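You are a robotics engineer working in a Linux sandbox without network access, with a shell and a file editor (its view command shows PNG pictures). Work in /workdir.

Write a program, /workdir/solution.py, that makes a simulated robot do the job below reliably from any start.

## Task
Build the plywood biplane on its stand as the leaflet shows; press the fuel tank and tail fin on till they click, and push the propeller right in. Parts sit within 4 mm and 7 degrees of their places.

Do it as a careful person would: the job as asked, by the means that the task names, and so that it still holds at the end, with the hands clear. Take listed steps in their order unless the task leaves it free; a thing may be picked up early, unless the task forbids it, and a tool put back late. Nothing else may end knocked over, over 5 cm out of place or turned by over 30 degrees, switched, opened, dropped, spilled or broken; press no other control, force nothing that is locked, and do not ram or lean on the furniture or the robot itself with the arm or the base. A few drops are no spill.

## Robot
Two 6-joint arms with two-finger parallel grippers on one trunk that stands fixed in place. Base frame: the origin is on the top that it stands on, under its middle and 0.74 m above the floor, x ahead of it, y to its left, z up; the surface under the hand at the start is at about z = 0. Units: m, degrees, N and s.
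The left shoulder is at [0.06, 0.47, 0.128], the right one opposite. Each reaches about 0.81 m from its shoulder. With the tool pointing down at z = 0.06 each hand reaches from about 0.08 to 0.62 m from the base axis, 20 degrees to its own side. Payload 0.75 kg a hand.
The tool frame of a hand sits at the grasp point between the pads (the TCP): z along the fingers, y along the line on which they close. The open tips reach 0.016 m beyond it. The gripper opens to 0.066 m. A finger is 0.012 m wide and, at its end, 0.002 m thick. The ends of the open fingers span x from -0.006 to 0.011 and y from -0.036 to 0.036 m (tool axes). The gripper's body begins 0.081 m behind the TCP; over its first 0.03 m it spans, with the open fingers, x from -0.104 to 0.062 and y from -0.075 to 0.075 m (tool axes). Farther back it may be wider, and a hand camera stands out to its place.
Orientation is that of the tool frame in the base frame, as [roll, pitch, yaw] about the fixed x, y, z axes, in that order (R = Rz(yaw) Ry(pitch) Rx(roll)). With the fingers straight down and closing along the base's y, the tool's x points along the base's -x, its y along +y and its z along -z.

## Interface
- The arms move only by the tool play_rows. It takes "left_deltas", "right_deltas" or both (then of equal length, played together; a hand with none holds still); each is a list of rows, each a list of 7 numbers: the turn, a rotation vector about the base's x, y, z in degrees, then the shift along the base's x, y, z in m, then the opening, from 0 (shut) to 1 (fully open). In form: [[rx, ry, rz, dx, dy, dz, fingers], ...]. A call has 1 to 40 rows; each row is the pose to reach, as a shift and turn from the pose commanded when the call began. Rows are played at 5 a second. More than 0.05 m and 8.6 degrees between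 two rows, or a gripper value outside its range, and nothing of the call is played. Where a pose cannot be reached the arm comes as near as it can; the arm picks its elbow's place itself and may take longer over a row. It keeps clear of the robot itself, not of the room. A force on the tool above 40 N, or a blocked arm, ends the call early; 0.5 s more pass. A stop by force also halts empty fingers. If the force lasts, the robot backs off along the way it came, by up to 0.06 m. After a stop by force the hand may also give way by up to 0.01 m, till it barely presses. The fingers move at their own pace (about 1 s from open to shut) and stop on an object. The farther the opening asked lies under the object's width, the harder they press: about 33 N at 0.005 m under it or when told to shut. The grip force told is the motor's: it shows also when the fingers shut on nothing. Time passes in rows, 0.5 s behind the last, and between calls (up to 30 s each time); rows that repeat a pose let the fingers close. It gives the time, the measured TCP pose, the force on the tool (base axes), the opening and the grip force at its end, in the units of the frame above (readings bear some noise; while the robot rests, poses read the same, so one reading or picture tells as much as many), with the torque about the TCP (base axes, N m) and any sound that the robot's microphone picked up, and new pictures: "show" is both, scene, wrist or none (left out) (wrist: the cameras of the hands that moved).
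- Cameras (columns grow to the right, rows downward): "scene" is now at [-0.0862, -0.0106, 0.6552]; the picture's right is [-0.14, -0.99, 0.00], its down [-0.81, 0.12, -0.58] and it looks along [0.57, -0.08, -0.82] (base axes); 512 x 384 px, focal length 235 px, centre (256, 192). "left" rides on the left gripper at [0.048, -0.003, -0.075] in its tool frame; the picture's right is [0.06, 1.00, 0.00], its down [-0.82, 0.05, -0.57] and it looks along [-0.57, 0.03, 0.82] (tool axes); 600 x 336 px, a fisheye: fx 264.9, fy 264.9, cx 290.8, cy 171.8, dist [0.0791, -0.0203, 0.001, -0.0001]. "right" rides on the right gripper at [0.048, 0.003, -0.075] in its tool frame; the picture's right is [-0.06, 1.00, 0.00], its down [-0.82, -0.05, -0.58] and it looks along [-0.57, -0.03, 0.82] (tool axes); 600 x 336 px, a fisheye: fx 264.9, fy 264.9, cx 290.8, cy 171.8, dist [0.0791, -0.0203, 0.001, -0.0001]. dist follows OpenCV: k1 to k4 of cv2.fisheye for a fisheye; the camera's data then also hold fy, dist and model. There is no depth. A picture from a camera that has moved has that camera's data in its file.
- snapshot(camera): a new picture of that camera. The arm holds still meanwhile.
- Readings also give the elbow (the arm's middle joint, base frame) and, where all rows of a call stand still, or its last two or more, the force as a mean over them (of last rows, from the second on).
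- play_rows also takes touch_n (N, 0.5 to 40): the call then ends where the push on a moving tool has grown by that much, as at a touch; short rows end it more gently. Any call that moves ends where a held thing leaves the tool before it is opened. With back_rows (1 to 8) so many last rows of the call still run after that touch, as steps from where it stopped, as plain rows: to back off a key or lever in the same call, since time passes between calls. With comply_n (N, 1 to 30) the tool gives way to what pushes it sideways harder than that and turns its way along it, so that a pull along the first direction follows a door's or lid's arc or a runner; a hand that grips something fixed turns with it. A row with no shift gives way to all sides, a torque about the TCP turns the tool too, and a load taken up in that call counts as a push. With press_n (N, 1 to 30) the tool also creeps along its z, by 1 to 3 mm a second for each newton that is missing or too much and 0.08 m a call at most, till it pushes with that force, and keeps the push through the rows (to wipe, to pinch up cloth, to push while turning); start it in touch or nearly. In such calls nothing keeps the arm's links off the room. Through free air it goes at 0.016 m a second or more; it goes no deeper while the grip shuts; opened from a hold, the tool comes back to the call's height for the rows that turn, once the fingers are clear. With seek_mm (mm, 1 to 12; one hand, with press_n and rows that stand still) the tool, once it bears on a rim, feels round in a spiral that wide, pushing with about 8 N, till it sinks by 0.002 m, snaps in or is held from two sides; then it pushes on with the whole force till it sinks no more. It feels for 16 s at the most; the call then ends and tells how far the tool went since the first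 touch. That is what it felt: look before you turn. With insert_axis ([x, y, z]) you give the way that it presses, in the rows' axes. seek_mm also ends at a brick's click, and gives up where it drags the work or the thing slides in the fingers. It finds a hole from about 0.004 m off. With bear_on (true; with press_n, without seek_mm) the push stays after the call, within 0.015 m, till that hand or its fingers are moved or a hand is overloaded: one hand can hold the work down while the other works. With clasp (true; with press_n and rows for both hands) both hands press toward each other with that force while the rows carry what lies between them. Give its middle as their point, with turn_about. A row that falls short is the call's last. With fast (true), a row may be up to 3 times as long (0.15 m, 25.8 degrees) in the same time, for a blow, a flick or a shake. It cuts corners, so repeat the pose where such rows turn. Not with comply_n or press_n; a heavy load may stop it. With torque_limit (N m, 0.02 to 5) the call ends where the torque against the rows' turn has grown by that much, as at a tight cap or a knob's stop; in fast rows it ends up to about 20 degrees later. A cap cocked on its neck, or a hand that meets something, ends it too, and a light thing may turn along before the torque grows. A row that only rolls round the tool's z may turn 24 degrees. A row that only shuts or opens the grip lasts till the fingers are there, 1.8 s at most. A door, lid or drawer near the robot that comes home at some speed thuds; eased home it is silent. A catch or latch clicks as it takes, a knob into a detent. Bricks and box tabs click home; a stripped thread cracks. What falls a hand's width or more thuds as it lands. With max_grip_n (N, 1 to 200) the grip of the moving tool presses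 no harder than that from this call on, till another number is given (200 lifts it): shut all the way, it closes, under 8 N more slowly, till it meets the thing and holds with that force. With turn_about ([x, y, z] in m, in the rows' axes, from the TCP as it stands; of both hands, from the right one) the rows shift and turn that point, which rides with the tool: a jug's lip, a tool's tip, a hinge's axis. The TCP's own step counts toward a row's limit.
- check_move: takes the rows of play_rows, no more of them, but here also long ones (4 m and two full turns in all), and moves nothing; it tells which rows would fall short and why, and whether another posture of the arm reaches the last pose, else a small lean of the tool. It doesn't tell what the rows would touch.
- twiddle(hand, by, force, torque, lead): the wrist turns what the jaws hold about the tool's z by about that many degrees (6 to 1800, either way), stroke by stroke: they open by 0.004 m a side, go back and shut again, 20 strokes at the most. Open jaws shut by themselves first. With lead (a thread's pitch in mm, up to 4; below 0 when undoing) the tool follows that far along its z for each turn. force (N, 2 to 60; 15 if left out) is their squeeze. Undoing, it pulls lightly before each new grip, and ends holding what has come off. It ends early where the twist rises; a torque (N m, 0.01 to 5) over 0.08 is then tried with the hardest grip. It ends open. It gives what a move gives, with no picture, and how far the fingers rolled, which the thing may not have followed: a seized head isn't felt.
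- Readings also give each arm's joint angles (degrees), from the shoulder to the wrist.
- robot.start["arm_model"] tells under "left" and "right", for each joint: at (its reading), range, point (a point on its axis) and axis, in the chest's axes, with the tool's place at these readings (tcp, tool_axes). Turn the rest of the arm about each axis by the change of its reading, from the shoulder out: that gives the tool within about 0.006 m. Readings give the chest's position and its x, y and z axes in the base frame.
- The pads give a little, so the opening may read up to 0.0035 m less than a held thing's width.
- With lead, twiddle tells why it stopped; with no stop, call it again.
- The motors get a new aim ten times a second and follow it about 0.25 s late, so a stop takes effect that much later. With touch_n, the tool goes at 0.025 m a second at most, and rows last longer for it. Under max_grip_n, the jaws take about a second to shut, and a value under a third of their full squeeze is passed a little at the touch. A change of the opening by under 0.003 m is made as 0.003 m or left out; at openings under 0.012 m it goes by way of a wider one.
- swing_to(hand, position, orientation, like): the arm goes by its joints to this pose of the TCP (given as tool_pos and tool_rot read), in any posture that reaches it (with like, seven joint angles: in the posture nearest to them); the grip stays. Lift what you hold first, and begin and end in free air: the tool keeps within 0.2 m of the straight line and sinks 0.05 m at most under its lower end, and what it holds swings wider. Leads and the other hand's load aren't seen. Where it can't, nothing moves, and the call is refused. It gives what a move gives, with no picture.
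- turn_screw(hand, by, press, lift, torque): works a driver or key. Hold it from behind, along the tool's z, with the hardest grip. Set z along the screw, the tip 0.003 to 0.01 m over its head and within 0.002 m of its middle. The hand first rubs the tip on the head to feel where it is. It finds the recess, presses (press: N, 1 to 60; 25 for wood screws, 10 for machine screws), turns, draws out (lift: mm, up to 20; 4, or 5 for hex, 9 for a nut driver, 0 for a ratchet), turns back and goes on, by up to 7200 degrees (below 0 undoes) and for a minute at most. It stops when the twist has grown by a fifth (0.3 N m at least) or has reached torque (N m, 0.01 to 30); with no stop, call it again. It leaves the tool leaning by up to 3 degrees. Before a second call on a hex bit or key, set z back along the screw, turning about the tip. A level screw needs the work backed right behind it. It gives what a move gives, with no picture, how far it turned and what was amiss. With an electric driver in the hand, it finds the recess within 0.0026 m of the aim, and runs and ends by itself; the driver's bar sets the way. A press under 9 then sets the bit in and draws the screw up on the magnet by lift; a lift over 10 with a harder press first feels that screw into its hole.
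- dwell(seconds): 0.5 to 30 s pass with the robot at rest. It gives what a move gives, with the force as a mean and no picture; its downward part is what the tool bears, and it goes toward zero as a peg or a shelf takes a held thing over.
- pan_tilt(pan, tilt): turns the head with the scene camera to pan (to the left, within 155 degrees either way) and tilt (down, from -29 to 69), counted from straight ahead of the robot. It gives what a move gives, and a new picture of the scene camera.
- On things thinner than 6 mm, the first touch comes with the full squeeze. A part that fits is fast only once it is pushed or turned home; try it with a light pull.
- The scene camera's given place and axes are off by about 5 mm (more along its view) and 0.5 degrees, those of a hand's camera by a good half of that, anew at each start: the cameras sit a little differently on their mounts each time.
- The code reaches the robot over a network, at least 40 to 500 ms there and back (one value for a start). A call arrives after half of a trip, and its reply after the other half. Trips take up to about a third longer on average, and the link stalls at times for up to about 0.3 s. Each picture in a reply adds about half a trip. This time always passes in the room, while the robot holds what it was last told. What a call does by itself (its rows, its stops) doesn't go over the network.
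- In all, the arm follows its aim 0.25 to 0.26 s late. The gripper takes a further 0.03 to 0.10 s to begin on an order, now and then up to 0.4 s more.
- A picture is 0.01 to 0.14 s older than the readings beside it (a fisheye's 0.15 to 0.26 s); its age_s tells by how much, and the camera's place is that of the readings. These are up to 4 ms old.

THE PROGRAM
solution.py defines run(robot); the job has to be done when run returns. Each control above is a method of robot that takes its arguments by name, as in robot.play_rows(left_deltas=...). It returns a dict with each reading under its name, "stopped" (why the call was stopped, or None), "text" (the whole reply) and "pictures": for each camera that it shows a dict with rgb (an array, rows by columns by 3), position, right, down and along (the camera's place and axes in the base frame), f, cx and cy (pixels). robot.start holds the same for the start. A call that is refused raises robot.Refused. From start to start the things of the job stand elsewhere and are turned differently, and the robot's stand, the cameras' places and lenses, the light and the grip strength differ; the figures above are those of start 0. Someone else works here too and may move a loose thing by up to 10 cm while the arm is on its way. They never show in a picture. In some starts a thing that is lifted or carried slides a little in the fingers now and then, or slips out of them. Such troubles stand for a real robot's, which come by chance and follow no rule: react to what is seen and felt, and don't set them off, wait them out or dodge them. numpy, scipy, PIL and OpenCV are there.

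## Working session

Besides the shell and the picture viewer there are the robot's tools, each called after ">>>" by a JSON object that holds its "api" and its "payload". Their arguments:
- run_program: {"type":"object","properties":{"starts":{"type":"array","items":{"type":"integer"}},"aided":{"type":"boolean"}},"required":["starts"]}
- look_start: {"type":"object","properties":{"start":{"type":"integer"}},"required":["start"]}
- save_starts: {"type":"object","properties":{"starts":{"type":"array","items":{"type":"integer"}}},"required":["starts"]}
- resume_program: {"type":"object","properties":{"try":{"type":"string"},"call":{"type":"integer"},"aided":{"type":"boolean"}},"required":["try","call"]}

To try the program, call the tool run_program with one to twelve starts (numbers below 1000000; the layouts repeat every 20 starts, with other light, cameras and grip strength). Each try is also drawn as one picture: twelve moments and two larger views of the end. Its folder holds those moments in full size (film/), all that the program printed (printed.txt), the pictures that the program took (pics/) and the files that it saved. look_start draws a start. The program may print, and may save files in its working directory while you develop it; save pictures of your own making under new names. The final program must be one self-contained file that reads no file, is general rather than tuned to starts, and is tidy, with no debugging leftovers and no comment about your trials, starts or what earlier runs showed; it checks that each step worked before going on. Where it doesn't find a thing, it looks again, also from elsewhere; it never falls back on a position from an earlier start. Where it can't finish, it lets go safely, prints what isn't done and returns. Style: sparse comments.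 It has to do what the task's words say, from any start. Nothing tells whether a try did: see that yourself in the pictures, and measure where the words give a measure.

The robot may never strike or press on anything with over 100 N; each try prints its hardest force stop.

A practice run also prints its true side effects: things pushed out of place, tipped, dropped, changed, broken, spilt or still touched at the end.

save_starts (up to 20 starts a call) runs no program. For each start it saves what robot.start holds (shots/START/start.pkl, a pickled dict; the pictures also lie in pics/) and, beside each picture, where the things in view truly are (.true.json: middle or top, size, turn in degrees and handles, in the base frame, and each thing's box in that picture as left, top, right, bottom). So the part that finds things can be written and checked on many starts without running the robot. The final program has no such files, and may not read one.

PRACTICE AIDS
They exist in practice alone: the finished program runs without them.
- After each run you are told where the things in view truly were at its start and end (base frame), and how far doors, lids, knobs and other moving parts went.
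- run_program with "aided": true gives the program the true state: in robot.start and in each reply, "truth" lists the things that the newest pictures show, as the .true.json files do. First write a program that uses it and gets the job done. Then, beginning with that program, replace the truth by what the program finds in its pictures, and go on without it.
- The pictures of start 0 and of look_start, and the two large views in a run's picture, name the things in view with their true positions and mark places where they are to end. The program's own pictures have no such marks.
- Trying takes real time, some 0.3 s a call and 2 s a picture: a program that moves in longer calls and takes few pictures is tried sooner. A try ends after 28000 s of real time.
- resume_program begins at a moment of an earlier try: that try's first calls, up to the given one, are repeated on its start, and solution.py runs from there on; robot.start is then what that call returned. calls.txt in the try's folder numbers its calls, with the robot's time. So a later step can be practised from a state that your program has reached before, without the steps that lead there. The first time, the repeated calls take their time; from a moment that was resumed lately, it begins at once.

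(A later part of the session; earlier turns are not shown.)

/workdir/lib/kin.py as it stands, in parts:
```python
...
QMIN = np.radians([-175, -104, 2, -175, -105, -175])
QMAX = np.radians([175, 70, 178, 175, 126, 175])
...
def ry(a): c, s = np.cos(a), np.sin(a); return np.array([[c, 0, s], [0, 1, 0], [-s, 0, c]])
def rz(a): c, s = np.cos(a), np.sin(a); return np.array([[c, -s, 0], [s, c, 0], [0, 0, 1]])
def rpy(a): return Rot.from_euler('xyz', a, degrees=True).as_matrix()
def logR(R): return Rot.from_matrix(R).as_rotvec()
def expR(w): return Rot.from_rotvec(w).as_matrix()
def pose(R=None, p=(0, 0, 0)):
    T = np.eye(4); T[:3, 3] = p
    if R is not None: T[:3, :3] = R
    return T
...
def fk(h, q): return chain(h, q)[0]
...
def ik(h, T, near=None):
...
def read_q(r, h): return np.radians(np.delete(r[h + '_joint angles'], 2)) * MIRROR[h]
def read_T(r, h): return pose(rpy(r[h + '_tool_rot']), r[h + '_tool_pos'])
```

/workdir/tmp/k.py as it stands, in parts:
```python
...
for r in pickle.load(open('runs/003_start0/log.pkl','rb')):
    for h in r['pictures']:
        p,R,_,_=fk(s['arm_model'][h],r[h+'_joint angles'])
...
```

```bash
cd /workdir; cat runs/004*/printed.txt | cut -c1-200
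```

```text
t: 1.0
left_tool_pos: [0.3266, 0.1336, 0.2159]
left_tool_rot: [179.0, -0.8, 179.8]
left_contact_force: [3.0, -3.5, 1.6]
left_torque: [0.08, 0.05, 0.01]
left_width: 0.066
left_finger_force: 0.0
left_joint angles: [51.6, 14.8, 0.0, 72.8, 0.0, 93.7, 51.3]
left_elbow: [0.1431, 0.3651, 0.403]
right_tool_pos: [0.3009, -0.1494, 0.1916]
right_tool_rot: [-178.9, -0.7, -179.8]
right_contact_force: [5.1, 5.0, 2.4]
right_torque: [-0.1, 0.0, 0.06]
right_width: 0.066
right_finger_force: 0.1
right_joint angles: [53.1, 9.1, 0.0, 85.3, 0.0, 86.8, 52.8]
right_elbow: [0.1238, -0.385, 0.4151]
chest position: [-0.0002, 0.0002, 0.128]
chest axes: [[1.0, 0.0, 0.0], [0.0, 1.0, 0.0], [0.0, 0.0, 1.0]]
head pan, tilt: [-8.1, 54.7]
right cmd [0. 0. 0. 0. 0. 0.] act [ 0.    1.16  0.07 -0.1   0.07 -0.1 ] lag [-0.   -1.16 -0.07  0.1  -0.07  0.1 ] tau [-0.25 -0.59 -2.35 -0.24 -1.32 -0.13]
right cmd [0.25 0.25 0.25 0.25 0.25 0.25] act [ 0.03  1.16  0.45  0.12  0.23 -0.1 ] lag [ 0.22 -0.91 -0.2   0.13  0.02  0.35] tau [-0.   -0.54 -2.02 -0.11 -1.15 -0.09]
right cmd [0.5 0.5 0.5 0.5 0.5 0.5] act [0.37 1.21 0.57 0.25 0.4  0.23] lag [ 0.13 -0.71 -0.07  0.25  0.1   0.27] tau [-0.04 -0.65 -1.38 -0.13 -0.72 -0.1 ]
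right cmd [0.75 0.75 0.75 0.75 0.75 0.75] act [0.5  1.15 0.91 0.58 0.85 0.32] lag [ 0.25 -0.4  -0.16  0.17 -0.1   0.43] tau [-0.28 -0.67 -0.11 -0.29  0.2  -0.11]
right cmd [1. 1. 1. 1. 1. 1.] act [0.68 1.63 1.12 1.   0.95 0.54] lag [ 0.32 -0.63 -0.12 -0.    0.05  0.46] tau [ 0.27 -0.68 -0.61  0.08 -0.19 -0.04]
right cmd [1.25 1.25 1.25 1.25 1.25 1.25] act [1.1  1.66 1.37 1.01 1.04 0.85] lag [ 0.15 -0.41 -0.12  0.24  0.21  0.4 ] tau [-0.41 -1.02 -1.01 -0.26 -0.27 -0.07]
right cmd [1.5 1.5 1.5 1.5 1.5 1.5] act [1.35 1.7  1.75 1.36 1.19 1.34] lag [ 0.15 -0.2  -0.25  0.14  0.31  0.16] tau [-0.16 -0.92 -0.91 -0.13 -0.23 -0.01]
right cmd [1.75 1.75 1.75 1.75 1.75 1.75] act [1.64 2.09 1.92 1.49 1.69 1.57] lag [ 0.11 -0.34 -0.17  0.26  0.06  0.18] tau [ 0.14 -0.67 -0.84  0.   -0.32 -0.09]
right cmd [2. 2. 2. 2. 2. 2.] act [1.86 2.35 2.11 1.88 1.75 1.63] lag [ 0.14 -0.35 -0.11  0.12  0.25  0.37] tau [-0.38 -1.04 -0.9  -0.27 -0.16 -0.07]
right cmd [1.75 1.75 1.75 1.75 1.75 1.75] act [1.86 2.4  2.12 1.77 1.84 1.64] lag [-0.11 -0.65 -0.37 -0.02 -0.09  0.11] tau [-0.2  -0.21  0.32 -0.1   0.37 -0.06]
right cmd [1.5 1.5 1.5 1.5 1.5 1.5] act [1.82 2.42 2.12 1.6  1.71 1.61] lag [-0.32 -0.92 -0.62 -0.1  -0.21 -0.11] tau [-0.06  0.45  0.98  0.05  0.53  0.09]
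right cmd [1.25 1.25 1.25 1.25 1.25 1.25] act [1.74 2.33 2.15 1.16 1.34 1.59] lag [-0.49 -1.08 -0.9   0.09 -0.09 -0.34] tau [-0.15  0.91  0.76  0.06  0.13  0.11]
right cmd [1. 1. 1. 1. 1. 1.] act [1.35 2.34 1.91 1.03 1.03 1.23] lag [-0.35 -1.34 -0.91 -0.03 -0.03 -0.23] tau [ 0.11  1.34  0.48  0.17 -0.31  0.06]
right cmd [0.75 0.75 0.75 0.75 0.75 0.75] act [1.01 2.25 1.85 0.93 0.76 0.93] lag [-0.26 -1.5  -1.1  -0.18 -0.01 -0.18] tau [-0.18  1.4   1.41  0.    0.22  0.08]
right cmd [0.5 0.5 0.5 0.5 0.5 0.5] act [0.62 1.77 1.5  0.64 0.42 0.6 ] lag [-0.12 -1.27 -1.   -0.14  0.08 -0.1 ] tau [-0.13  1.18 -0.01  0.08 -0.58  0.15]
right cmd [0.25 0.25 0.25 0.25 0.25 0.25] act [0.35 1.77 1.46 0.59 0.19 0.45] lag [-0.1  -1.52 -1.21 -0.34  0.06 -0.2 ] tau [0.13 1.56 1.32 0.17 0.19 0.1 ]
right cmd [0. 0. 0. 0. 0. 0.] act [0.37 1.57 0.93 0.1  0.06 0.53] lag [-0.37 -1.57 -0.93 -0.1  -0.06 -0.53] tau [0.14 1.44 1.45 0.15 0.15 0.07]
right cmd [-0.25 -0.25 -0.25 -0.25 -0.25 -0.25] act [ 0.06  1.36  0.84 -0.33 -0.08  0.27] lag [-0.31 -1.61 -1.09  0.08 -0.17 -0.52] tau [0.36 1.78 1.29 0.3  0.07 0.09]
right cmd [-0.5 -0.5 -0.5 -0.5 -0.5 -0.5] act [-0.27  0.89  0.6  -0.58 -0.56 -0.02] lag [-0.23 -1.39 -1.1   0.08  0.06 -0.48] tau [ 0.06  1.42  0.67  0.16 -0.21  0.09]
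right cmd [-0.75 -0.75 -0.75 -0.75 -0.75 -0.75] act [-0.67  0.75  0.28 -0.65 -0.52 -0.82] lag [-0.08 -1.5  -1.03 -0.1  -0.23  0.07] tau [0.36 1.73 1.48 0.33 0.02 0.08]
right cmd [-1. -1. -1. -1. -1. -1.] act [-0.76  0.53 -0.07 -0.96 -0.69 -0.89] lag [-0.24 -1.53 -0.93 -0.04 -0.31 -0.11] tau [ 0.36  1.57  0.57  0.2  -0.37  0.05]
right cmd [-1.25 -1.25 -1.25 -1.25 -1.25 -1.25] act [-0.9   0.35 -0.13 -1.33 -1.13 -1.01] lag [-0.35 -1.6  -1.12  0.08 -0.12 -0.24] tau [0.42 1.62 1.19 0.25 0.09 0.09]
right cmd [-1.5 -1.5 -1.5 -1.5 -1.5 -1.5] act [-1.17 -0.01 -0.26 -1.38 -1.7  -1.19] lag [-0.33 -1.49 -1.24 -0.12  0.2  -0.31] tau [-0.05  1.88  1.25  0.12 -0.02  0.11]
right cmd [-1.75 -1.75 -1.75 -1.75 -1.75 -1.75] act [-1.27 -0.29 -0.61 -1.67 -1.68 -1.19] lag [-0.48 -1.46 -1.14 -0.08 -0.07 -0.56] tau [0.34 2.18 1.69 0.29 0.1  0.04]
right cmd [-2. -2. -2. -2. -2. -2.] act [-1.68 -0.43 -1.22 -1.95 -1.69 -1.61] lag [-0.32 -1.57 -0.78 -0.05 -0.31 -0.39] tau [-0.07  1.8   1.48  0.1   0.07  0.07]
right cmd [-1.75 -1.75 -1.75 -1.75 -1.75 -1.75] act [-1.64 -0.45 -1.22 -1.83 -1.82 -1.58] lag [-0.11 -1.3  -0.53  0.08  0.07 -0.17] tau [-0.04  0.47 -0.68 -0.05 -0.83  0.09]
right cmd [-1.5 -1.5 -1.5 -1.5 -1.5 -1.5] act [-1.65 -0.47 -1.24 -1.64 -1.38 -1.6 ] lag [ 0.15 -1.03 -0.26  0.14 -0.12  0.1 ] tau [ 0.02  0.28 -0.17 -0.08 -0.31 -0.08]
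right cmd [-1.25 -1.25 -1.25 -1.25 -1.25 -1.25] act [-1.48 -0.53 -0.9  -1.27 -1.48 -1.44] lag [ 0.23 -0.72 -0.35  0.02  0.23  0.19] tau [-0.45 -0.64 -2.31 -0.4  -1.32 -0.14]
right cmd [-1. -1. -1. -1. -1. -1.] act [-1.17 -0.49 -0.95 -1.07 -0.92 -1.14] lag [ 0.17 -0.51 -0.05  0.07 -0.08  0.14] tau [-0.29 -1.05 -1.22 -0.3  -0.4  -0.1 ]
right cmd [-0.75 -0.75 -0.75 -0.75 -0.75 -0.75] act [-0.71 -0.43 -0.85 -0.97 -0.73 -0.78] lag [-0.04 -0.32  0.1   0.22 -0.02  0.03] tau [ 0.08 -1.29 -1.54  0.03 -0.53 -0.12]
right cmd [-0.5 -0.5 -0.5 -0.5 -0.5 -0.5] act [-0.64 -0.22 -0.52 -0.66 -0.53 -0.81] lag [ 0.14 -0.28  0.02  0.16  0.03  0.31] tau [-0.44 -1.56 -1.63 -0.35 -0.25 -0.08]
right cmd [-0.25 -0.25 -0.25 -0.25 -0.25 -0.25] act [-0.38  0.07 -0.23 -0.34 -0.23 -0.56] lag [ 0.13 -0.32 -0.02  0.09 -0.02  0.31] tau [-0.29 -1.09 -1.27 -0.29 -0.25 -0.12]
right cmd [0. 0. 0. 0. 0. 0.] act [-0.22  0.32 -0.08 -0.04 -0.02 -0.52] lag [ 0.22 -0.32  0.08  0.04  0.02  0.52] tau [ 0.06 -1.27 -1.28 -0.07 -0.24 -0.04]
right cmd [4. 4. 4. 4. 4. 4.] act [3.89 4.1  4.19 3.83 3.74 3.83] lag [ 0.11 -0.1  -0.19  0.17  0.26  0.17] tau [-0.25 -1.13 -1.35 -0.19 -0.4  -0.1 ]
right cmd [0. 0. 0. 0. 0. 0.] act [ 0.06  1.21  1.27  0.11 -0.28  0.33] lag [-0.06 -1.21 -1.27 -0.11  0.28 -0.33] tau [ 0.13  0.73 -0.41  0.24 -0.63  0.09]
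right cmd [-4. -4. -4. -4. -4. -4.] act [-3.61 -2.93 -2.37 -4.08 -4.14 -3.29] lag [-0.39 -1.07 -1.63  0.08  0.14 -0.71] tau [0.1  2.16 1.74 0.22 0.25 0.11]
right cmd [0. 0. 0. 0. 0. 0.] act [-0.1   0.13  0.26 -0.4  -0.2   0.02] lag [ 0.1  -0.13 -0.26  0.4   0.2  -0.02] tau [ 0.13 -1.14 -1.07 -0.08 -0.25 -0.11]
right cmd [4. 4. 4. 4. 4. 4.] act [3.7  4.35 4.12 4.02 3.59 3.61] lag [ 0.3  -0.35 -0.12 -0.02  0.41  0.39] tau [-0.33 -1.33 -1.28 -0.17 -0.19 -0.1 ]
right cmd [0. 0. 0. 0. 0. 0.] act [ 0.01  1.4   1.45  0.1  -0.15  0.07] lag [-0.01 -1.4  -1.45 -0.1   0.15 -0.07] tau [0.14 1.81 1.4  0.19 0.11 0.1 ]
right cmd [-4. -4. -4. -4. -4. -4.] act [-3.76 -2.63 -2.51 -3.86 -4.05 -3.63] lag [-0.24 -1.37 -1.49 -0.14  0.05 -0.37] tau [0.54 1.71 1.58 0.47 0.39 0.14]
right cmd [0. 0. 0. 0. 0. 0.] act [-0.06  0.59 -0.24 -0.06  0.22 -0.06] lag [ 0.06 -0.59  0.24  0.06 -0.22  0.06] tau [-0.27 -0.81 -0.57 -0.22 -0.1  -0.06]
right cmd [4. 4. 4. 4. 4. 4.] act [3.82 4.16 4.24 3.61 3.76 3.67] lag [ 0.18 -0.16 -0.24  0.39  0.24  0.33] tau [-0.15 -1.28 -1.03 -0.19 -0.08 -0.1 ]
right cmd [0. 0. 0. 0. 0. 0.] act [0.39 1.66 0.68 0.11 0.36 0.25] lag [-0.39 -1.66 -0.68 -0.11 -0.36 -0.25] tau [0.67 1.59 1.15 0.42 0.05 0.06]
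right cmd [-4. -4. -4. -4. -4. -4.] act [-3.9  -2.63 -2.72 -3.7  -3.86 -3.79] lag [-0.1  -1.37 -1.28 -0.3  -0.14 -0.21] tau [ 0.21  2.19  1.41  0.29 -0.01  0.1 ]
right cmd [0. 0. 0. 0. 0. 0.] act [-0.07  0.29  0.21 -0.26 -0.32 -0.15] lag [ 0.07 -0.29 -0.21  0.26  0.32  0.15] tau [-0.31 -1.5  -1.46 -0.26 -0.33 -0.1 ]
right cmd [0. 0. 0. 0. 0. 0.] act [-0.05  0.34  0.27 -0.24 -0.29 -0.14] lag [ 0.05 -0.34 -0.27  0.24  0.29  0.14] tau [-0.12 -1.2  -0.89 -0.19 -0.06 -0.1 ]
right cmd [0. 0. 0. 0. 0. 0.] act [-0.04  0.39  0.3  -0.22 -0.23 -0.12] lag [ 0.04 -0.39 -0.3   0.22  0.23  0.12] tau [ 0.26 -0.58 -0.65  0.03 -0.25 -0.1 ]
right cmd [0. 0. 0. 0. 0. 0.] act [-0.01  0.46  0.29 -0.2  -0.15 -0.1 ] lag [ 0.01 -0.46 -0.29  0.2   0.15  0.1 ] tau [-0.32 -0.81 -0.27 -0.27  0.18 -0.06]

left cmd [0. 0. 0. 0. 0. 0.] act [-0.25  0.82  0.11 -0.09  0.06  0.08] lag [ 0.25 -0.82 -0.11  0.09 -0.06 -0.08] tau [-0.17 -0.23 -2.14 -0.2  -1.14 -0.07]
left cmd [0.25 0.25 0.25 0.25 0.25 0.25] act [-0.01  0.79  0.2   0.23  0.41  0.14] lag [ 0.26 -0.54  0.05  0.02 -0.16  0.11] tau [-0.18 -0.4  -1.35 -0.26 -0.69 -0.1 ]
left cmd [0.5 0.5 0.5 0.5 0.5 0.5] act [0.15 0.81 0.57 0.34 0.37 0.37] lag [ 0.35 -0.31 -0.07  0.16  0.13  0.13] tau [-0.04 -0.33 -1.36 -0.06 -0.64 -0.08]
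left cmd [0.75 0.75 0.75 0.75 0.75 0.75] act [0.3  0.78 0.9  0.6  0.56 0.55] lag [ 0.45 -0.03 -0.15  0.15  0.19  0.2 ] tau [-0.16 -0.46 -0.89 -0.24 -0.26 -0.07]
left cmd [1. 1. 1. 1. 1. 1.] act [0.71 1.21 1.04 0.76 0.89 1.03] lag [ 0.29 -0.21 -0.04  0.24  0.11 -0.03] tau [-0.24 -0.86 -1.34 -0.33 -0.22 -0.12]
left cmd [1.25 1.25 1.25 1.25 1.25 1.25] act [0.82 1.22 1.46 1.1  0.86 1.06] lag [ 0.43  0.03 -0.21  0.15  0.39  0.19] tau [-0.09 -0.57 -0.97 -0.23 -0.21 -0.06]
left cmd [1.5 1.5 1.5 1.5 1.5 1.5] act [1.14 1.59 1.62 1.2  1.16 1.48] lag [ 0.36 -0.09 -0.12  0.3   0.34  0.02] tau [ 0.01 -0.44 -0.93 -0.14 -0.33 -0.09]
left cmd [1.75 1.75 1.75 1.75 1.75 1.75] act [1.24 1.98 1.74 1.73 1.74 1.37] lag [ 0.51 -0.23  0.01  0.02  0.01  0.38] tau [-0.23 -0.68 -0.92 -0.31 -0.19 -0.09]
left cmd [2. 2. 2. 2. 2. 2.] act [1.43 2.13 2.17 2.04 1.78 1.59] lag [ 0.57 -0.13 -0.17 -0.04  0.22  0.41] tau [-0.06 -0.74 -1.28 -0.1  -0.22 -0.08]
left cmd [1.75 1.75 1.75 1.75 1.75 1.75] act [1.45 2.19 2.22 1.98 1.74 1.63] lag [ 0.3  -0.44 -0.47 -0.23  0.01  0.12] tau [ 0.12  0.04 -0.15  0.24 -0.11  0.06]
left cmd [1.5 1.5 1.5 1.5 1.5 1.5] act [1.53 2.24 2.16 1.66 1.64 1.59] lag [-0.03 -0.74 -0.66 -0.16 -0.14 -0.09] tau [0.06 0.55 1.61 0.24 0.51 0.09]
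left cmd [1.25 1.25 1.25 1.25 1.25 1.25] act [1.58 2.16 2.09 1.26 1.46 1.64] lag [-0.33 -0.91 -0.84 -0.01 -0.21 -0.39] tau [-0.03  0.85  1.21  0.06  0.16 -0.01]
left cmd [1. 1. 1. 1. 1. 1.] act [1.34 2.07 1.94 1.18 1.15 1.3 ] lag [-0.34 -1.07 -0.94 -0.18 -0.15 -0.3 ] tau [0.13 0.96 1.17 0.25 0.03 0.1 ]
left cmd [0.75 0.75 0.75 0.75 0.75 0.75] act [0.95 1.53 1.63 1.03 0.74 0.81] lag [-0.2  -0.78 -0.88 -0.28  0.01 -0.06] tau [ 0.29  0.53  0.4   0.4  -0.08  0.1 ]
left cmd [0.5 0.5 0.5 0.5 0.5 0.5] act [0.82 1.48 1.33 0.7  0.69 0.67] lag [-0.32 -0.98 -0.83 -0.2  -0.19 -0.17] tau [ 0.19  1.31  1.41  0.28 -0.2   0.06]
left cmd [0.25 0.25 0.25 0.25 0.25 0.25] act [0.57 1.11 1.2  0.26 0.45 0.42] lag [-0.32 -0.86 -0.95 -0.01 -0.2  -0.17] tau [ 0.07  1.04  1.05  0.17 -0.    0.06]
left cmd [0. 0. 0. 0. 0. 0.] act [0.35 0.87 1.08 0.2  0.09 0.21] lag [-0.35 -0.87 -1.08 -0.2  -0.09 -0.21] tau [0.24 0.94 1.13 0.36 0.05 0.1 ]
left cmd [-0.25 -0.25 -0.25 -0.25 -0.25 -0.25] act [ 0.07  0.59  0.9  -0.23 -0.34  0.04] lag [-0.32 -0.84 -1.15 -0.02  0.09 -0.29] tau [ 0.06  1.03  1.19  0.28 -0.02  0.12]
left cmd [-0.5 -0.5 -0.5 -0.5 -0.5 -0.5] act [-0.17  0.55  0.57 -0.19 -0.61 -0.21] lag [-0.33 -1.05 -1.07 -0.31  0.11 -0.29] tau [ 0.05  1.18  1.17  0.24 -0.08  0.12]
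left cmd [-0.75 -0.75 -0.75 -0.75 -0.75 -0.75] act [-0.33  0.27  0.22 -0.61 -0.89 -0.36] lag [-0.42 -1.02 -0.97 -0.14  0.14 -0.39] tau [0.28 1.04 1.16 0.4  0.07 0.1 ]
left cmd [-1. -1. -1. -1. -1. -1.] act [-0.75  0.1  -0.19 -0.86 -1.08 -0.91] lag [-0.25 -1.1  -0.81 -0.14  0.08 -0.09] tau [0.15 0.89 1.2  0.26 0.22 0.08]
left cmd [-1.25 -1.25 -1.25 -1.25 -1.25 -1.25] act [-1.28 -0.28 -0.4  -1.08 -1.13 -1.47] lag [ 0.03 -0.97 -0.85 -0.17 -0.12  0.22] tau [0.14 1.08 1.24 0.23 0.1  0.03]
left cmd [-1.5 -1.5 -1.5 -1.5 -1.5 -1.5] act [-1.45 -0.48 -0.74 -1.24 -1.3  -1.58] lag [-0.05 -1.02 -0.76 -0.26 -0.2   0.08] tau [0.15 1.19 1.65 0.24 0.33 0.1 ]
left cmd [-1.75 -1.75 -1.75 -1.75 -1.75 -1.75] act [-1.48 -0.76 -0.98 -1.62 -1.56 -1.7 ] lag [-0.27 -0.99 -0.77 -0.13 -0.19 -0.05] tau [0.12 0.96 0.93 0.25 0.   0.08]
left cmd [-2. -2. -2. -2. -2. -2.] act [-1.67 -1.25 -1.13 -1.92 -1.9  -1.78] lag [-0.33 -0.75 -0.87 -0.08 -0.1  -0.22] tau [-0.06  0.81  0.44  0.11 -0.18  0.1 ]
left cmd [-1.75 -1.75 -1.75 -1.75 -1.75 -1.75] act [-1.7  -1.21 -1.16 -1.76 -1.63 -1.87] lag [-0.05 -0.54 -0.59  0.01 -0.12  0.12] tau [-0.07  0.58  0.68 -0.08 -0.02  0.03]
left cmd [-1.5 -1.5 -1.5 -1.5 -1.5 -1.5] act [-1.63 -1.25 -1.16 -1.62 -1.3  -1.75] lag [ 0.13 -0.25 -0.34  0.12 -0.2   0.25] tau [-0.11 -0.14  0.2  -0.22  0.15 -0.04]
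left cmd [-1.25 -1.25 -1.25 -1.25 -1.25 -1.25] act [-1.6  -1.22 -1.02 -1.41 -1.41 -1.67] lag [ 0.35 -0.03 -0.23  0.16  0.16  0.42] tau [-0.12 -0.66 -0.95 -0.23 -0.15 -0.09]
left cmd [-1. -1. -1. -1. -1. -1.] act [-1.21 -0.87 -0.96 -1.12 -0.96 -1.28] lag [ 0.21 -0.13 -0.04  0.12 -0.04  0.28] tau [-0.28 -0.84 -1.12 -0.33 -0.15 -0.06]
left cmd [-0.75 -0.75 -0.75 -0.75 -0.75 -0.75] act [-0.98 -0.66 -0.52 -0.82 -0.91 -0.94] lag [ 0.23 -0.09 -0.23  0.07  0.16  0.19] tau [-0.15 -0.61 -0.58 -0.24  0.09 -0.09]
left cmd [-0.5 -0.5 -0.5 -0.5 -0.5 -0.5] act [-0.74 -0.45 -0.32 -0.43 -0.69 -0.62] lag [ 0.24 -0.05 -0.18 -0.07  0.19  0.12] tau [-0.31 -0.61 -1.37 -0.33 -0.47 -0.11]
left cmd [-0.25 -0.25 -0.25 -0.25 -0.25 -0.25] act [-0.27 -0.01 -0.31 -0.4  -0.3  -0.16] lag [ 0.02 -0.24  0.06  0.15  0.05 -0.09] tau [-0.2  -0.64 -0.73 -0.29 -0.15 -0.09]
left cmd [0. 0. 0. 0. 0. 0.] act [-0.21  0.01  0.19 -0.06  0.02 -0.1 ] lag [ 0.21 -0.01 -0.19  0.06 -0.02  0.1 ] tau [-0.24 -0.69 -0.84 -0.27 -0.13 -0.05]
left cmd [4. 4. 4. 4. 4. 4.] act [3.63 4.19 3.93 3.61 3.69 3.53] lag [ 0.37 -0.19  0.07  0.39  0.31  0.47] tau [-0.09 -0.58 -1.15 -0.22 -0.25 -0.08]
left cmd [0. 0. 0. 0. 0. 0.] act [ 0.31  1.13  0.74 -0.02  0.26  0.14] lag [-0.31 -1.13 -0.74  0.02 -0.26 -0.14] tau [ 0.19  1.01  0.96  0.32 -0.05  0.09]
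left cmd [-4. -4. -4. -4. -4. -4.] act [-4.07 -2.89 -3.73 -3.63 -3.1  -4.34] lag [ 0.07 -1.11 -0.27 -0.37 -0.9   0.34] tau [0.12 1.37 1.55 0.33 0.25 0.13]
left cmd [0. 0. 0. 0. 0. 0.] act [ 0.08 -0.05 -0.29 -0.35  0.58  0.38] lag [-0.08  0.05  0.29  0.35 -0.58 -0.38] tau [-0.31 -0.82 -1.36 -0.42 -0.41 -0.11]
left cmd [4. 4. 4. 4. 4. 4.] act [3.4  4.11 4.13 3.89 3.75 3.63] lag [ 0.6  -0.11 -0.13  0.11  0.25  0.37] tau [-0.17 -0.73 -0.87 -0.25 -0.03 -0.08]
left cmd [0. 0. 0. 0. 0. 0.] act [-0.37  1.22  0.58  0.04  0.4  -0.36] lag [ 0.37 -1.22 -0.58 -0.04 -0.4   0.36] tau [0.29 1.4  1.7  0.33 0.11 0.04]
left cmd [-4. -4. -4. -4. -4. -4.] act [-3.66 -3.38 -3.   -3.74 -3.58 -3.66] lag [-0.34 -0.62 -1.   -0.26 -0.42 -0.34] tau [0.29 1.35 1.42 0.34 0.17 0.08]
left cmd [0. 0. 0. 0. 0. 0.] act [-0.03 -0.12  0.08 -0.28  0.33  0.05] lag [ 0.03  0.12 -0.08  0.28 -0.33 -0.05] tau [-0.32 -0.67 -0.94 -0.36 -0.17 -0.05]
left cmd [4. 4. 4. 4. 4. 4.] act [3.6  4.1  4.11 3.77 3.74 3.46] lag [ 0.4  -0.1  -0.11  0.23  0.26  0.54] tau [-0.32 -0.72 -0.82 -0.4  -0.03 -0.06]
left cmd [0. 0. 0. 0. 0. 0.] act [0.33 0.9  0.9  0.14 0.32 0.41] lag [-0.33 -0.9  -0.9  -0.14 -0.32 -0.41] tau [ 0.17  0.91  0.99  0.3  -0.03  0.11]
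left cmd [-4. -4. -4. -4. -4. -4.] act [-3.82 -3.46 -3.07 -3.76 -3.94 -3.86] lag [-0.18 -0.54 -0.93 -0.24 -0.06 -0.14] tau [ 0.17  0.63 -0.02  0.23 -0.35  0.04]
left cmd [0. 0. 0. 0. 0. 0.] act [-0.27  0.18 -0.22 -0.07  0.11 -0.46] lag [ 0.27 -0.18  0.22  0.07 -0.11  0.46] tau [-0.33 -0.71 -1.01 -0.4  -0.18 -0.1 ]
left cmd [0. 0. 0. 0. 0. 0.] act [-0.19  0.18 -0.12 -0.14  0.09 -0.35] lag [ 0.19 -0.18  0.12  0.14 -0.09  0.35] tau [-0.16 -0.61 -0.92 -0.23 -0.16 -0.05]
left cmd [0. 0. 0. 0. 0. 0.] act [-0.19  0.19 -0.03 -0.06  0.05 -0.37] lag [ 0.19 -0.19  0.03  0.06 -0.05  0.37] tau [-0.26 -0.64 -0.87 -0.31 -0.11 -0.07]
left cmd [0. 0. 0. 0. 0. 0.] act [-0.18  0.24  0.01 -0.06  0.11 -0.36] lag [ 0.18 -0.24 -0.01  0.06 -0.11  0.36] tau [-0.07 -0.67 -0.75 -0.2  -0.   -0.07]
```

```bash
cd /workdir; cat > lib/ex.py <<'E'
from kin import *
import pickle
np.set_printoptions(precision=3,suppress=True,linewidth=170)
DOWN=rpy([180,0,180])
class Ex:
    def __init__(s,robot):
        s.r=robot; s.last=robot.start; s.log=[]; s.grip={}; s.C={}
        for h in('left','right'):
            s.C[h]=read_T(s.last,h); s.grip[h]=s.last[h+'_width']/.066 if s.last[h+'_finger_force']<3 else 0
        s.truth={}
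        s.note(s.last)
    def note(s,r):
        s.last=r
        if r.get('truth'):
            s.truth={}
            for t in r['truth']: s.truth.setdefault(t['name'],[]).append(t)
    def ok(s,h,T):
        q=ik(h,T)
        return q is not None and (q>QMIN+.03).all() and (q<QMAX-.03).all() and q[2]>np.radians(18)
    def play(s,h,Ts,show='none',**kw):
        while Ts:
            part,Ts=Ts[:40],Ts[40:]
            C=s.C[h]
            rows=[[float(x) for x in (*np.degrees(logR(N[:3,:3]@C[:3,:3].T)),*(N[:3,3]-C[:3,3]),min(1,s.grip[h]))] for N in part]
            r=s.r.play_rows(**{h+'_deltas':rows},show=show if not Ts else 'none',**kw); s.note(r); s.C[h]=part[-1]
            if r['stopped']:
                print('STOP',r['stopped']); s.C[h]=read_T(r,h); break
        if show!='none': s.log.append(r)
        return r
    def line(s,h,T,show='none',step=.03,hold=1,**kw):
        C=s.C[h]; w=logR(T[:3,:3]@C[:3,:3].T); d=T[:3,3]-C[:3,3]
        n=int(max(np.linalg.norm(d)/step,np.degrees(np.linalg.norm(w))/7))+1
        return s.play(h,[pose(expR(w*k/n)@C[:3,:3],C[:3,3]+d*k/n) for k in list(range(1,n+1))+[n]*hold],show,**kw)
    def joint(s,h,T,show='none',lift=0.0):
        q0=ik(h,s.C[h],read_q(s.last,h)); q1=ik(h,T)
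        fine=[fk(h,q0+(q1-q0)*u) for u in np.linspace(0,1,400)]
        z0,z1=s.C[h][2,3],T[2,3]
        for u,F in zip(np.linspace(0,1,400),fine):
            F[2,3]=max(F[2,3],z0+(z1-z0)*u+lift*min(1,4*np.sin(np.pi*u)))
        out=[];P=s.C[h]
        for F in fine:
            if np.linalg.norm(F[:3,3]-P[:3,3])>.04 or np.degrees(np.linalg.norm(logR(F[:3,:3]@P[:3,:3].T)))>7.2: out.append(F);P=F
        return s.play(h,out+[T,T],show)
    def view(s,target,az,tilt,d,th=20):
        # camera sits on the side az (deg) of target; tool leans by tilt
        R=rz(np.radians(az+180))@ry(-np.radians(tilt))@DOWN
        u=np.array([-np.sin(np.radians(th)),0,np.cos(np.radians(th))])
        return pose(R,np.array(target)-R@(np.array([.048,0,-.075])+d*u))
    def save(s,n='log.pkl'): pickle.dump(s.log,open(n,'wb'))
E
cat > solution.py <<'E'
import sys, pickle; sys.path.insert(0,'/workdir/lib')
from ex import *
def run(robot):
    e=Ex(robot); tr={k:v for k,v in e.truth.items()}
    e.joint('left',pose(DOWN,[.25,.4,.22])); e.joint('right',pose(DOWN,[.25,-.35,.22]))
    def tour(h,name,views,zmin,off=(0,0,0)):
        c=np.array(tr[name][0]['centre'])+off
        for az,tilt,d in views:
            T=e.view(c,az,tilt,d)
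            while T[2,3]<zmin: d+=.005; T=e.view(c,az,tilt,d)
            if not e.ok(h,T): print('skip',name,az,tilt); continue
            r=e.joint(h,T,'wrist',lift=.04); print(len(e.log)-1,name,az,tilt,round(d,3),r['stopped'])
    ring=lambda d,azs,t:[(a,t,d) for a in azs]
    tour('right','undercarriage',ring(.13,(180,-135,-90,-45,0),35)+ring(.13,(-90,180),-10)+ring(.13,(180,-90),55),.09)
    tour('right','fuselage',ring(.15,(180,-135,-90,90,135),35)+ring(.15,(-90,180),-10),.10)
    tour('right','propeller',ring(.13,(180,-135,-90,135,90),35)+ring(.13,(-90,180),-10)+ring(.13,(-90,),55),.085)
    tour('right','wing strut',ring(.13,(-90,90,135),40),.085)
    e.joint('right',pose(DOWN,[.25,-.35,.22]))
    tour('left','tail fin',ring(.115,(180,135,90,45,0,-135),35)+ring(.12,(180,90),-10)+ring(.12,(90,135),55),.075 if tr['tail fin'][0]['centre'][2]>.02 else .04)
    tour('left','fuel tank',ring(.115,(180,90,45),30)+ring(.12,(180,90),-10),.04)
    tour('left','tailplane',ring(.13,(180,),-10)+ring(.13,(180,90),30),.06)
    tour('left','lower wing',ring(.16,(180,),-10)+ring(.16,(180,90),35),.08)
    tour('left','upper wing',ring(.16,(180,),-10)+ring(.16,(180,),35),.08)
    tour('left','biplane stand',ring(.18,(180,90,45),0)+ring(.18,(180,135,90,45),40),.11)
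    e.save()
E
```

```text
(no output)
```

>>> {"api": "run_program", "payload": {"starts": [0,7], "aided": true}}

```text
start 0: the program ran to its end; ended at 189 s after 60 calls; force stops 0; side effects: none; picture: runs/005_start0/film.png
truly, at the start (base frame, m): biplane stand middle [0.252, -0.013, 0.041], turned 118.0 degrees; undercarriage middle [0.281, -0.161, 0.036], turned 176.0 degrees; lower wing middle [0.276, 0.263, 0.028], turned -91.0 degrees; fuselage middle [0.289, -0.547, 0.035], turned -94.0 degrees; wing strut middle [0.246, -0.377, 0.036], turned -93.0 degrees; wing strut middle [0.244, -0.415, 0.036], turned -93.0 degrees; upper wing middle [0.349, 0.262, 0.028], turned -91.0 degrees; tailplane middle [0.206, 0.336, 0.028], turned -91.0 degrees; propeller middle [0.258, -0.452, 0.043], turned -3.0 degrees; fuel tank middle [0.135, 0.202, 0.007], turned 89.0 degrees; tail fin middle [0.203, 0.177, 0.038], turned -1.0 degrees; wing parts board middle [0.281, 0.263, 0.013], turned -91.0 degrees; biplane leaflet middle [0.534, -0.045, 0.133], turned -93.0 degrees; fuselage parts board middle [0.293, -0.363, 0.025], turned -93.0 degrees
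truly, at the end (base frame, m): biplane stand middle [0.252, -0.013, 0.041], turned 118.0 degrees; undercarriage middle [0.281, -0.161, 0.036], turned 176.0 degrees; lower wing middle [0.276, 0.263, 0.028], turned -91.0 degrees; fuselage middle [0.289, -0.547, 0.035], turned -94.0 degrees; wing strut middle [0.246, -0.377, 0.036], turned -93.0 degrees; wing strut middle [0.244, -0.415, 0.036], turned -93.0 degrees; upper wing middle [0.349, 0.262, 0.028], turned -91.0 degrees; tailplane middle [0.206, 0.336, 0.028], turned -91.0 degrees; propeller middle [0.258, -0.452, 0.043], turned -3.0 degrees; fuel tank middle [0.137, 0.287, 0.007], turned 86.0 degrees; tail fin middle [0.203, 0.177, 0.038], turned -1.0 degrees; fuselage parts board middle [0.293, -0.363, 0.025], turned -93.0 degrees; biplane leaflet middle [0.534, -0.045, 0.133], turned -93.0 degrees; wing parts board middle [0.281, 0.263, 0.013], turned -91.0 degrees
g outside); the commanded pose is now the measured one
29 tail fin 90 35 0.125 stopped in row 3 (left hand): the arm was blocked (upper arm on something outside); the commanded pose is now the measured one
30 tail fin 45 35 0.125 None
31 tail fin 0 35 0.125 None
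32 tail fin -135 35 0.125 None
33 tail fin 180 -10 0.125 None
34 tail fin 90 -10 0.125 None
35 tail fin 90 55 0.16 None
STOP stopped in row 5 (left hand): the arm was blocked (upper arm on something outside); the commanded pose is now the measured one
36 tail fin 135 55 0.16 stopped in row 5 (left hand): the arm was blocked (upper arm on something outside); the commanded pose is now the measured one
STOP stopped in row 3 (left hand): the arm was blocked (upper arm on something outside); the commanded pose is now the measured one
37 fuel tank 180 30 0.12 stopped in row 3 (left hand): the arm was blocked (upper arm on something outside); the commanded pose is now the measured one
STOP stopped in row 2 (left hand): the arm was blocked (upper arm on something outside); the commanded pose is now the measured one
38 fuel tank 90 30 0.12 stopped in row 2 (left hand): the arm was blocked (upper arm on something outside); the commanded pose is now the measured one
STOP stopped in row 4 (left hand): the arm was blocked; the commanded pose is now the measured one
39 fuel tank 45 30 0.12 stopped in row 4 (left hand): the arm was blocked; the commanded pose is now the measured one
STOP stopped in row 4 (left hand): the arm was blocked (upper arm on something outside); the commanded pose is now the measured one
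40 fuel tank 180 -10 0.12 stopped in row 4 (left hand): the arm was blocked (upper arm on something outside); the commanded pose is now the measured one
41 fuel tank 90 -10 0.12 None
42 tailplane 180 -10 0.13 None
STOP stopped in row 4 (left hand): the arm was blocked (upper arm on something outside); the commanded pose is now the measured one
43 tailplane 180 30 0.13 stopped in row 4 (left hand): the arm was blocked (upper arm on something outside); the commanded pose is now the measured one
44 tailplane 90 30 0.13 None
45 lower wing 180 -10 0.16 None
46 lower wing 180 35 0.16 None
47 lower wing 90 35 0.16 None
48 upper wing 180 -10 0.16 None
49 upper wing 180 35 0.16 None
50 biplane stand 180 0 0.18 None
51 biplane stand 90 0 0.18 None
52 biplane stand 45 0 0.18 None
53 biplane stand 180 40 0.195 None
54 biplane stand 135 40 0.195 None
55 biplane stand 90 40 0.195 None
56 biplane stand 45 40 0.195 None

start 7: the program ran to its end; ended at 180 s after 60 calls; force stops 0; side effects: none; picture: runs/005_start7/film.png
truly, at the start (base frame, m): biplane stand middle [0.286, 0.019, 0.041], turned -26.0 degrees; undercarriage middle [0.305, -0.179, 0.04], turned -93.0 degrees; lower wing middle [0.333, 0.362, 0.028], turned -85.0 degrees; fuselage middle [0.402, -0.235, 0.051], turned 177.0 degrees; wing strut middle [0.303, -0.261, 0.036], turned -93.0 degrees; wing strut middle [0.3, -0.299, 0.036], turned -93.0 degrees; upper wing middle [0.406, 0.369, 0.028], turned -85.0 degrees; tailplane middle [0.256, 0.427, 0.028], turned -85.0 degrees; propeller middle [0.314, -0.336, 0.043], turned -3.0 degrees; fuel tank middle [0.191, 0.33, 0.007], turned 93.0 degrees; tail fin middle [0.155, 0.189, 0.006], turned 44.0 degrees; wing parts board middle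 [0.338, 0.363, 0.013], turned -85.0 degrees; fuselage parts board middle [0.349, -0.248, 0.025], turned -93.0 degrees; biplane leaflet middle [0.596, 0.088, 0.133], turned -92.0 degrees
truly, at the end (base frame, m): biplane stand middle [0.286, 0.019, 0.041], turned -26.0 degrees; undercarriage middle [0.305, -0.179, 0.04], turned -93.0 degrees; lower wing middle [0.333, 0.362, 0.028], turned -85.0 degrees; fuselage middle [0.402, -0.235, 0.051], turned 177.0 degrees; wing strut middle [0.303, -0.261, 0.036], turned -93.0 degrees; wing strut middle [0.3, -0.299, 0.036], turned -93.0 degrees; upper wing middle [0.406, 0.369, 0.028], turned -85.0 degrees; tailplane middle [0.256, 0.427, 0.028], turned -85.0 degrees; propeller middle [0.314, -0.336, 0.043], turned -3.0 degrees; fuselage parts board middle [0.349, -0.248, 0.025], turned -93.0 degrees
0 undercarriage 180 35 0.15 None
1 undercarriage -135 35 0.15 None
2 undercarriage -90 35 0.15 None
3 undercarriage -45 35 0.15 None
4 undercarriage 0 35 0.15 None
5 undercarriage -90 -10 0.135 None
6 undercarriage 180 -10 0.135 None
7 undercarriage 180 55 0.21 None
8 undercarriage -90 55 0.21 None
9 fuselage 180 35 0.15 None
10 fuselage -135 35 0.15 None
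11 fuselage -90 35 0.15 None
12 fuselage 90 35 0.15 None
13 fuselage 135 35 0.15 None
14 fuselage -90 -10 0.15 None
15 fuselage 180 -10 0.15 None
16 propeller 180 35 0.135 None
17 propeller -135 35 0.135 None
18 propeller -90 35 0.135 None
19 propeller 135 35 0.135 None
20 propeller 90 35 0.135 None
21 propeller -90 -10 0.13 None
22 propeller 180 -10 0.13 None
23 propeller -90 55 0.18 None
24 wing strut -90 40 0.155 None
25 wing strut 90 40 0.155 None
26 wing strut 135 40 0.155 None
27 tail fin 180 35 0.12 None
28 tail fin 135 35 0.12 None
29 tail fin 90 35 0.12 None
30 tail fin 45 35 0.12 None
31 tail fin 0 35 0.12 None
32 tail fin -135 35 0.12 None
33 tail fin 180 -10 0.12 None
34 tail fin 90 -10 0.12 None
35 tail fin 90 55 0.15 None
36 tail fin 135 55 0.15 None
37 fuel tank 180 30 0.12 None
38 fuel tank 90 30 0.12 None
39 fuel tank 45 30 0.12 None
40 fuel tank 180 -10 0.12 None
41 fuel tank 90 -10 0.12 None
42 tailplane 180 -10 0.13 None
43 tailplane 180 30 0.13 None
44 tailplane 90 30 0.13 None
45 lower wing 180 -10 0.16 None
46 lower wing 180 35 0.16 None
47 lower wing 90 35 0.16 None
48 upper wing 180 -10 0.16 None
49 upper wing 180 35 0.16 None
50 biplane stand 180 0 0.18 None
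51 biplane stand 90 0 0.18 None
52 biplane stand 45 0 0.18 None
53 biplane stand 180 40 0.195 None
54 biplane stand 135 40 0.195 None
55 biplane stand 90 40 0.195 None
56 biplane stand 45 40 0.195 None
```

```bash
cd /workdir; ls runs; for d in runs/005* runs/006*; do echo $d; cat $d/printed.txt | tr '\n' ';' | sed 's/None//g'; ls -l --time-style=full-iso $d/printed.txt $d/solution.py; done
```

```text
002_start1
003_start0
004_start0
005_start0
005_start7
runs/005_start0
0 undercarriage 180 35 0.155 ;1 undercarriage -135 35 0.155 ;2 undercarriage -90 35 0.155 ;3 undercarriage -45 35 0.155 ;4 undercarriage 0 35 0.155 ;5 undercarriage -90 -10 0.14 ;6 undercarriage 180 -10 0.14 ;7 undercarriage 180 55 0.225 ;8 undercarriage -90 55 0.225 ;9 fuselage 180 35 0.175 ;10 fuselage -135 35 0.175 ;11 fuselage -90 35 0.175 ;12 fuselage 90 35 0.175 ;13 fuselage 135 35 0.175 ;14 fuselage -90 -10 0.15 ;15 fuselage 180 -10 0.15 ;16 propeller 180 35 0.135 ;17 propeller -135 35 0.135 ;18 propeller -90 35 0.135 ;19 propeller 135 35 0.135 ;20 propeller 90 35 0.135 ;21 propeller -90 -10 0.13 ;22 propeller 180 -10 0.13 ;23 propeller -90 55 0.18 ;24 wing strut -90 40 0.155 ;25 wing strut 90 40 0.155 ;26 wing strut 135 40 0.155 ;27 tail fin 180 35 0.125 ;28 tail fin 135 35 0.125 ;STOP stopped in row 3 (left hand): the arm was blocked (upper arm on something outside); the commanded pose is now the measured one;29 tail fin 90 35 0.125 stopped in row 3 (left hand): the arm was blocked (upper arm on something outside); the commanded pose is now the measured one;30 tail fin 45 35 0.125 ;31 tail fin 0 35 0.125 ;32 tail fin -135 35 0.125 ;33 tail fin 180 -10 0.125 ;34 tail fin 90 -10 0.125 ;35 tail fin 90 55 0.16 ;STOP stopped in row 5 (left hand): the arm was blocked (upper arm on something outside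); the commanded pose is now the measured one;36 tail fin 135 55 0.16 stopped in row 5 (left hand): the arm was blocked (upper arm on something outside); the commanded pose is now the measured one;STOP stopped in row 3 (left hand): the arm was blocked (upper arm on something outside); the commanded pose is now the measured one;37 fuel tank 180 30 0.12 stopped in row 3 (left hand): the arm was blocked (upper arm on something outside); the commanded pose is now the measured one;STOP stopped in row 2 (left hand): the arm was blocked (upper arm on something outside); the commanded pose is now the measured one;38 fuel tank 90 30 0.12 stopped in row 2 (left hand): the arm was blocked (upper arm on something outside); the commanded pose is now the measured one;STOP stopped in row 4 (left hand): the arm was blocked; the commanded pose is now the measured one;39 fuel tank 45 30 0.12 stopped in row 4 (left hand): the arm was blocked; the commanded pose is now the measured one;STOP stopped in row 4 (left hand): the arm was blocked (upper arm on something outside); the commanded pose is now the measured one;40 fuel tank 180 -10 0.12 stopped in row 4 (left hand): the arm was blocked (upper arm on something outside); the commanded pose is now the measured one;41 fuel tank 90 -10 0.12 ;42 tailplane 180 -10 0.13 ;STOP stopped in row 4 (left hand): the arm was blocked (upper arm on something outside); the commanded pose is now the measured one;43 tailplane 180 30 0.13 stopped in row 4 (left hand): the arm was blocked (upper arm on something outside); the commanded pose is now the measured one;44 tailplane 90 30 0.13 ;45 lower wing 180 -10 0.16 ;46 lower wing 180 35 0.16 ;47 lower wing 90 35 0.16 ;48 upper wing 180 -10 0.16 ;49 upper wing 180 35 0.16 ;50 biplane stand 180 0 0.18 ;51 biplane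 stand 90 0 0.18 ;52 biplane stand 45 0 0.18 ;53 biplane stand 180 40 0.195 ;54 biplane stand 135 40 0.195 ;55 biplane stand 90 40 0.195 ;56 biplane stand 45 40 0.195 ;-rw-r--r-- 1 agent agent 3493 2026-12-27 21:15:00.216876424 +0000 runs/005_start0/printed.txt
-rw-r--r-- 1 agent agent 1672 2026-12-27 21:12:27.366330984 +0000 runs/005_start0/solution.py
runs/005_start7
0 undercarriage 180 35 0.15 ;1 undercarriage -135 35 0.15 ;2 undercarriage -90 35 0.15 ;3 undercarriage -45 35 0.15 ;4 undercarriage 0 35 0.15 ;5 undercarriage -90 -10 0.135 ;6 undercarriage 180 -10 0.135 ;7 undercarriage 180 55 0.21 ;8 undercarriage -90 55 0.21 ;9 fuselage 180 35 0.15 ;10 fuselage -135 35 0.15 ;11 fuselage -90 35 0.15 ;12 fuselage 90 35 0.15 ;13 fuselage 135 35 0.15 ;14 fuselage -90 -10 0.15 ;15 fuselage 180 -10 0.15 ;16 propeller 180 35 0.135 ;17 propeller -135 35 0.135 ;18 propeller -90 35 0.135 ;19 propeller 135 35 0.135 ;20 propeller 90 35 0.135 ;21 propeller -90 -10 0.13 ;22 propeller 180 -10 0.13 ;23 propeller -90 55 0.18 ;24 wing strut -90 40 0.155 ;25 wing strut 90 40 0.155 ;26 wing strut 135 40 0.155 ;27 tail fin 180 35 0.12 ;28 tail fin 135 35 0.12 ;29 tail fin 90 35 0.12 ;30 tail fin 45 35 0.12 ;31 tail fin 0 35 0.12 ;32 tail fin -135 35 0.12 ;33 tail fin 180 -10 0.12 ;34 tail fin 90 -10 0.12 ;35 tail fin 90 55 0.15 ;36 tail fin 135 55 0.15 ;37 fuel tank 180 30 0.12 ;38 fuel tank 90 30 0.12 ;39 fuel tank 45 30 0.12 ;40 fuel tank 180 -10 0.12 ;41 fuel tank 90 -10 0.12 ;42 tailplane 180 -10 0.13 ;43 tailplane 180 30 0.13 ;44 tailplane 90 30 0.13 ;45 lower wing 180 -10 0.16 ;46 lower wing 180 35 0.16 ;47 lower wing 90 35 0.16 ;48 upper wing 180 -10 0.16 ;49 upper wing 180 35 0.16 ;50 biplane stand 180 0 0.18 ;51 biplane stand 90 0 0.18 ;52 biplane stand 45 0 0.18 ;53 biplane stand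 180 40 0.195 ;54 biplane stand 135 40 0.195 ;55 biplane stand 90 40 0.195 ;56 biplane stand 45 40 0.195 ;-rw-r--r-- 1 agent agent 1763 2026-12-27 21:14:54.192876204 +0000 runs/005_start7/printed.txt
-rw-r--r-- 1 agent agent 1672 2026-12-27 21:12:26.998600956 +0000 runs/005_start7/solution.py
runs/006*cat: 'runs/006*/printed.txt': No such file or directory
ls: cannot access 'runs/006*/printed.txt': No such file or directory
ls: cannot access 'runs/006*/solution.py': No such file or directory
```

```bash
cd /workdir; cat > tmp/lv.py <<'E'
import sys, cv2, numpy as np, pickle
# lv.py log out cols scale x0,y0,x1,y1 idx...
L=pickle.load(open(sys.argv[1],'rb'));out=sys.argv[2];cols=int(sys.argv[3]);sc=float(sys.argv[4]);x0,y0,x1,y1=map(int,sys.argv[5].split(','))
ims=[]
for i in sys.argv[6:]:
    p=L[int(i)]['pictures']; p=p.get('left') or p.get('right')
    im=p['rgb'][y0:y1,x0:x1,::-1][::-1,::-1]
    im=(255*(im/255.)**0.75).astype(np.uint8)
    im=cv2.resize(im,None,fx=sc,fy=sc,interpolation=cv2.INTER_CUBIC)
    cv2.putText(im,i,(3,18),0,0.7,(0,255,255),2); ims.append(im)
while len(ims)%cols: ims.append(np.zeros_like(ims[0]))
cv2.imwrite(out,np.vstack([np.hstack(ims[j:j+cols]) for j in range(0,len(ims),cols)]))
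E
python3 tmp/lv.py runs/005_start0/log.pkl tmp/a.png 3 2.2 160,0,420,200 0 1 2 3 4 5 6 7 8
python3 tmp/lv.py runs/005_start7/log.pkl tmp/b.png 2 2.2 90,0,490,220 9 10 11 12 13 15
python3 - <<'E'
import pickle
L=pickle.load(open('/workdir/runs/005_start0/log.pkl','rb'))
for i in range(27,45): print(i,bool(L[i]['stopped']),L[i]['left_joint angles'],L[i]['left_elbow'])
E
```

```text
27 False [88.0, -1.0, 0.0, 129.0, -42.8, 58.4, 113.2] [0.0619, 0.4159, 0.4291]
28 False [76.3, -17.9, 0.0, 145.9, -40.5, 26.2, 63.4] [0.0521, 0.505, 0.4319]
29 True [74.3, -21.3, 0.0, 142.4, -27.8, 33.5, 43.8] [0.0451, 0.521, 0.4292]
30 False [39.6, 2.7, 0.0, 125.2, 40.1, 63.2, -118.0] [0.117, 0.423, 0.4252]
31 False [46.2, 18.3, 0.0, 103.5, 25.1, 86.2, -141.1] [0.1641, 0.3609, 0.3938]
32 False [83.0, 16.0, 0.0, 106.5, -27.4, 82.6, 138.0] [0.077, 0.331, 0.4]
33 False [57.6, 5.0, 0.0, 113.7, 8.1, 66.7, 54.1] [0.106, 0.3981, 0.4221]
34 False [66.6, 8.5, 0.0, 108.8, -3.5, 71.8, -21.5] [0.101, 0.3748, 0.4162]
35 False [24.0, -14.4, 0.0, 158.9, 85.0, 49.3, -134.9] [0.044, 0.4769, 0.4331]
36 True [31.4, -30.2, 0.0, 152.9, 50.9, 60.8, -79.4] [-0.0251, 0.5221, 0.4169]
37 True [31.4, -30.1, 0.0, 149.9, 46.3, 64.2, -67.6] [-0.0251, 0.5221, 0.4169]
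38 True [31.4, -30.1, 0.0, 148.7, 44.1, 63.1, -63.6] [-0.0251, 0.5221, 0.4169]
39 True [32.7, -29.1, 0.0, 142.5, 40.2, 66.8, -65.0] [-0.019, 0.521, 0.419]
40 True [33.6, -28.7, 0.0, 135.8, 34.3, 71.9, -42.5] [-0.016, 0.5211, 0.4203]
41 False [75.8, 4.3, 0.0, 122.7, -2.7, 61.9, -13.2] [0.08, 0.3911, 0.423]
42 False [36.1, -15.2, 0.0, 136.9, 5.3, 65.9, 32.7] [0.043, 0.482, 0.433]
43 True [46.2, -24.0, 0.0, 137.0, -5.2, 74.0, 50.5] [0.013, 0.5192, 0.426]
44 False [6.7, -28.9, 0.0, 153.8, 36.0, 58.3, -104.7] [-0.0321, 0.4809, 0.4201]
```

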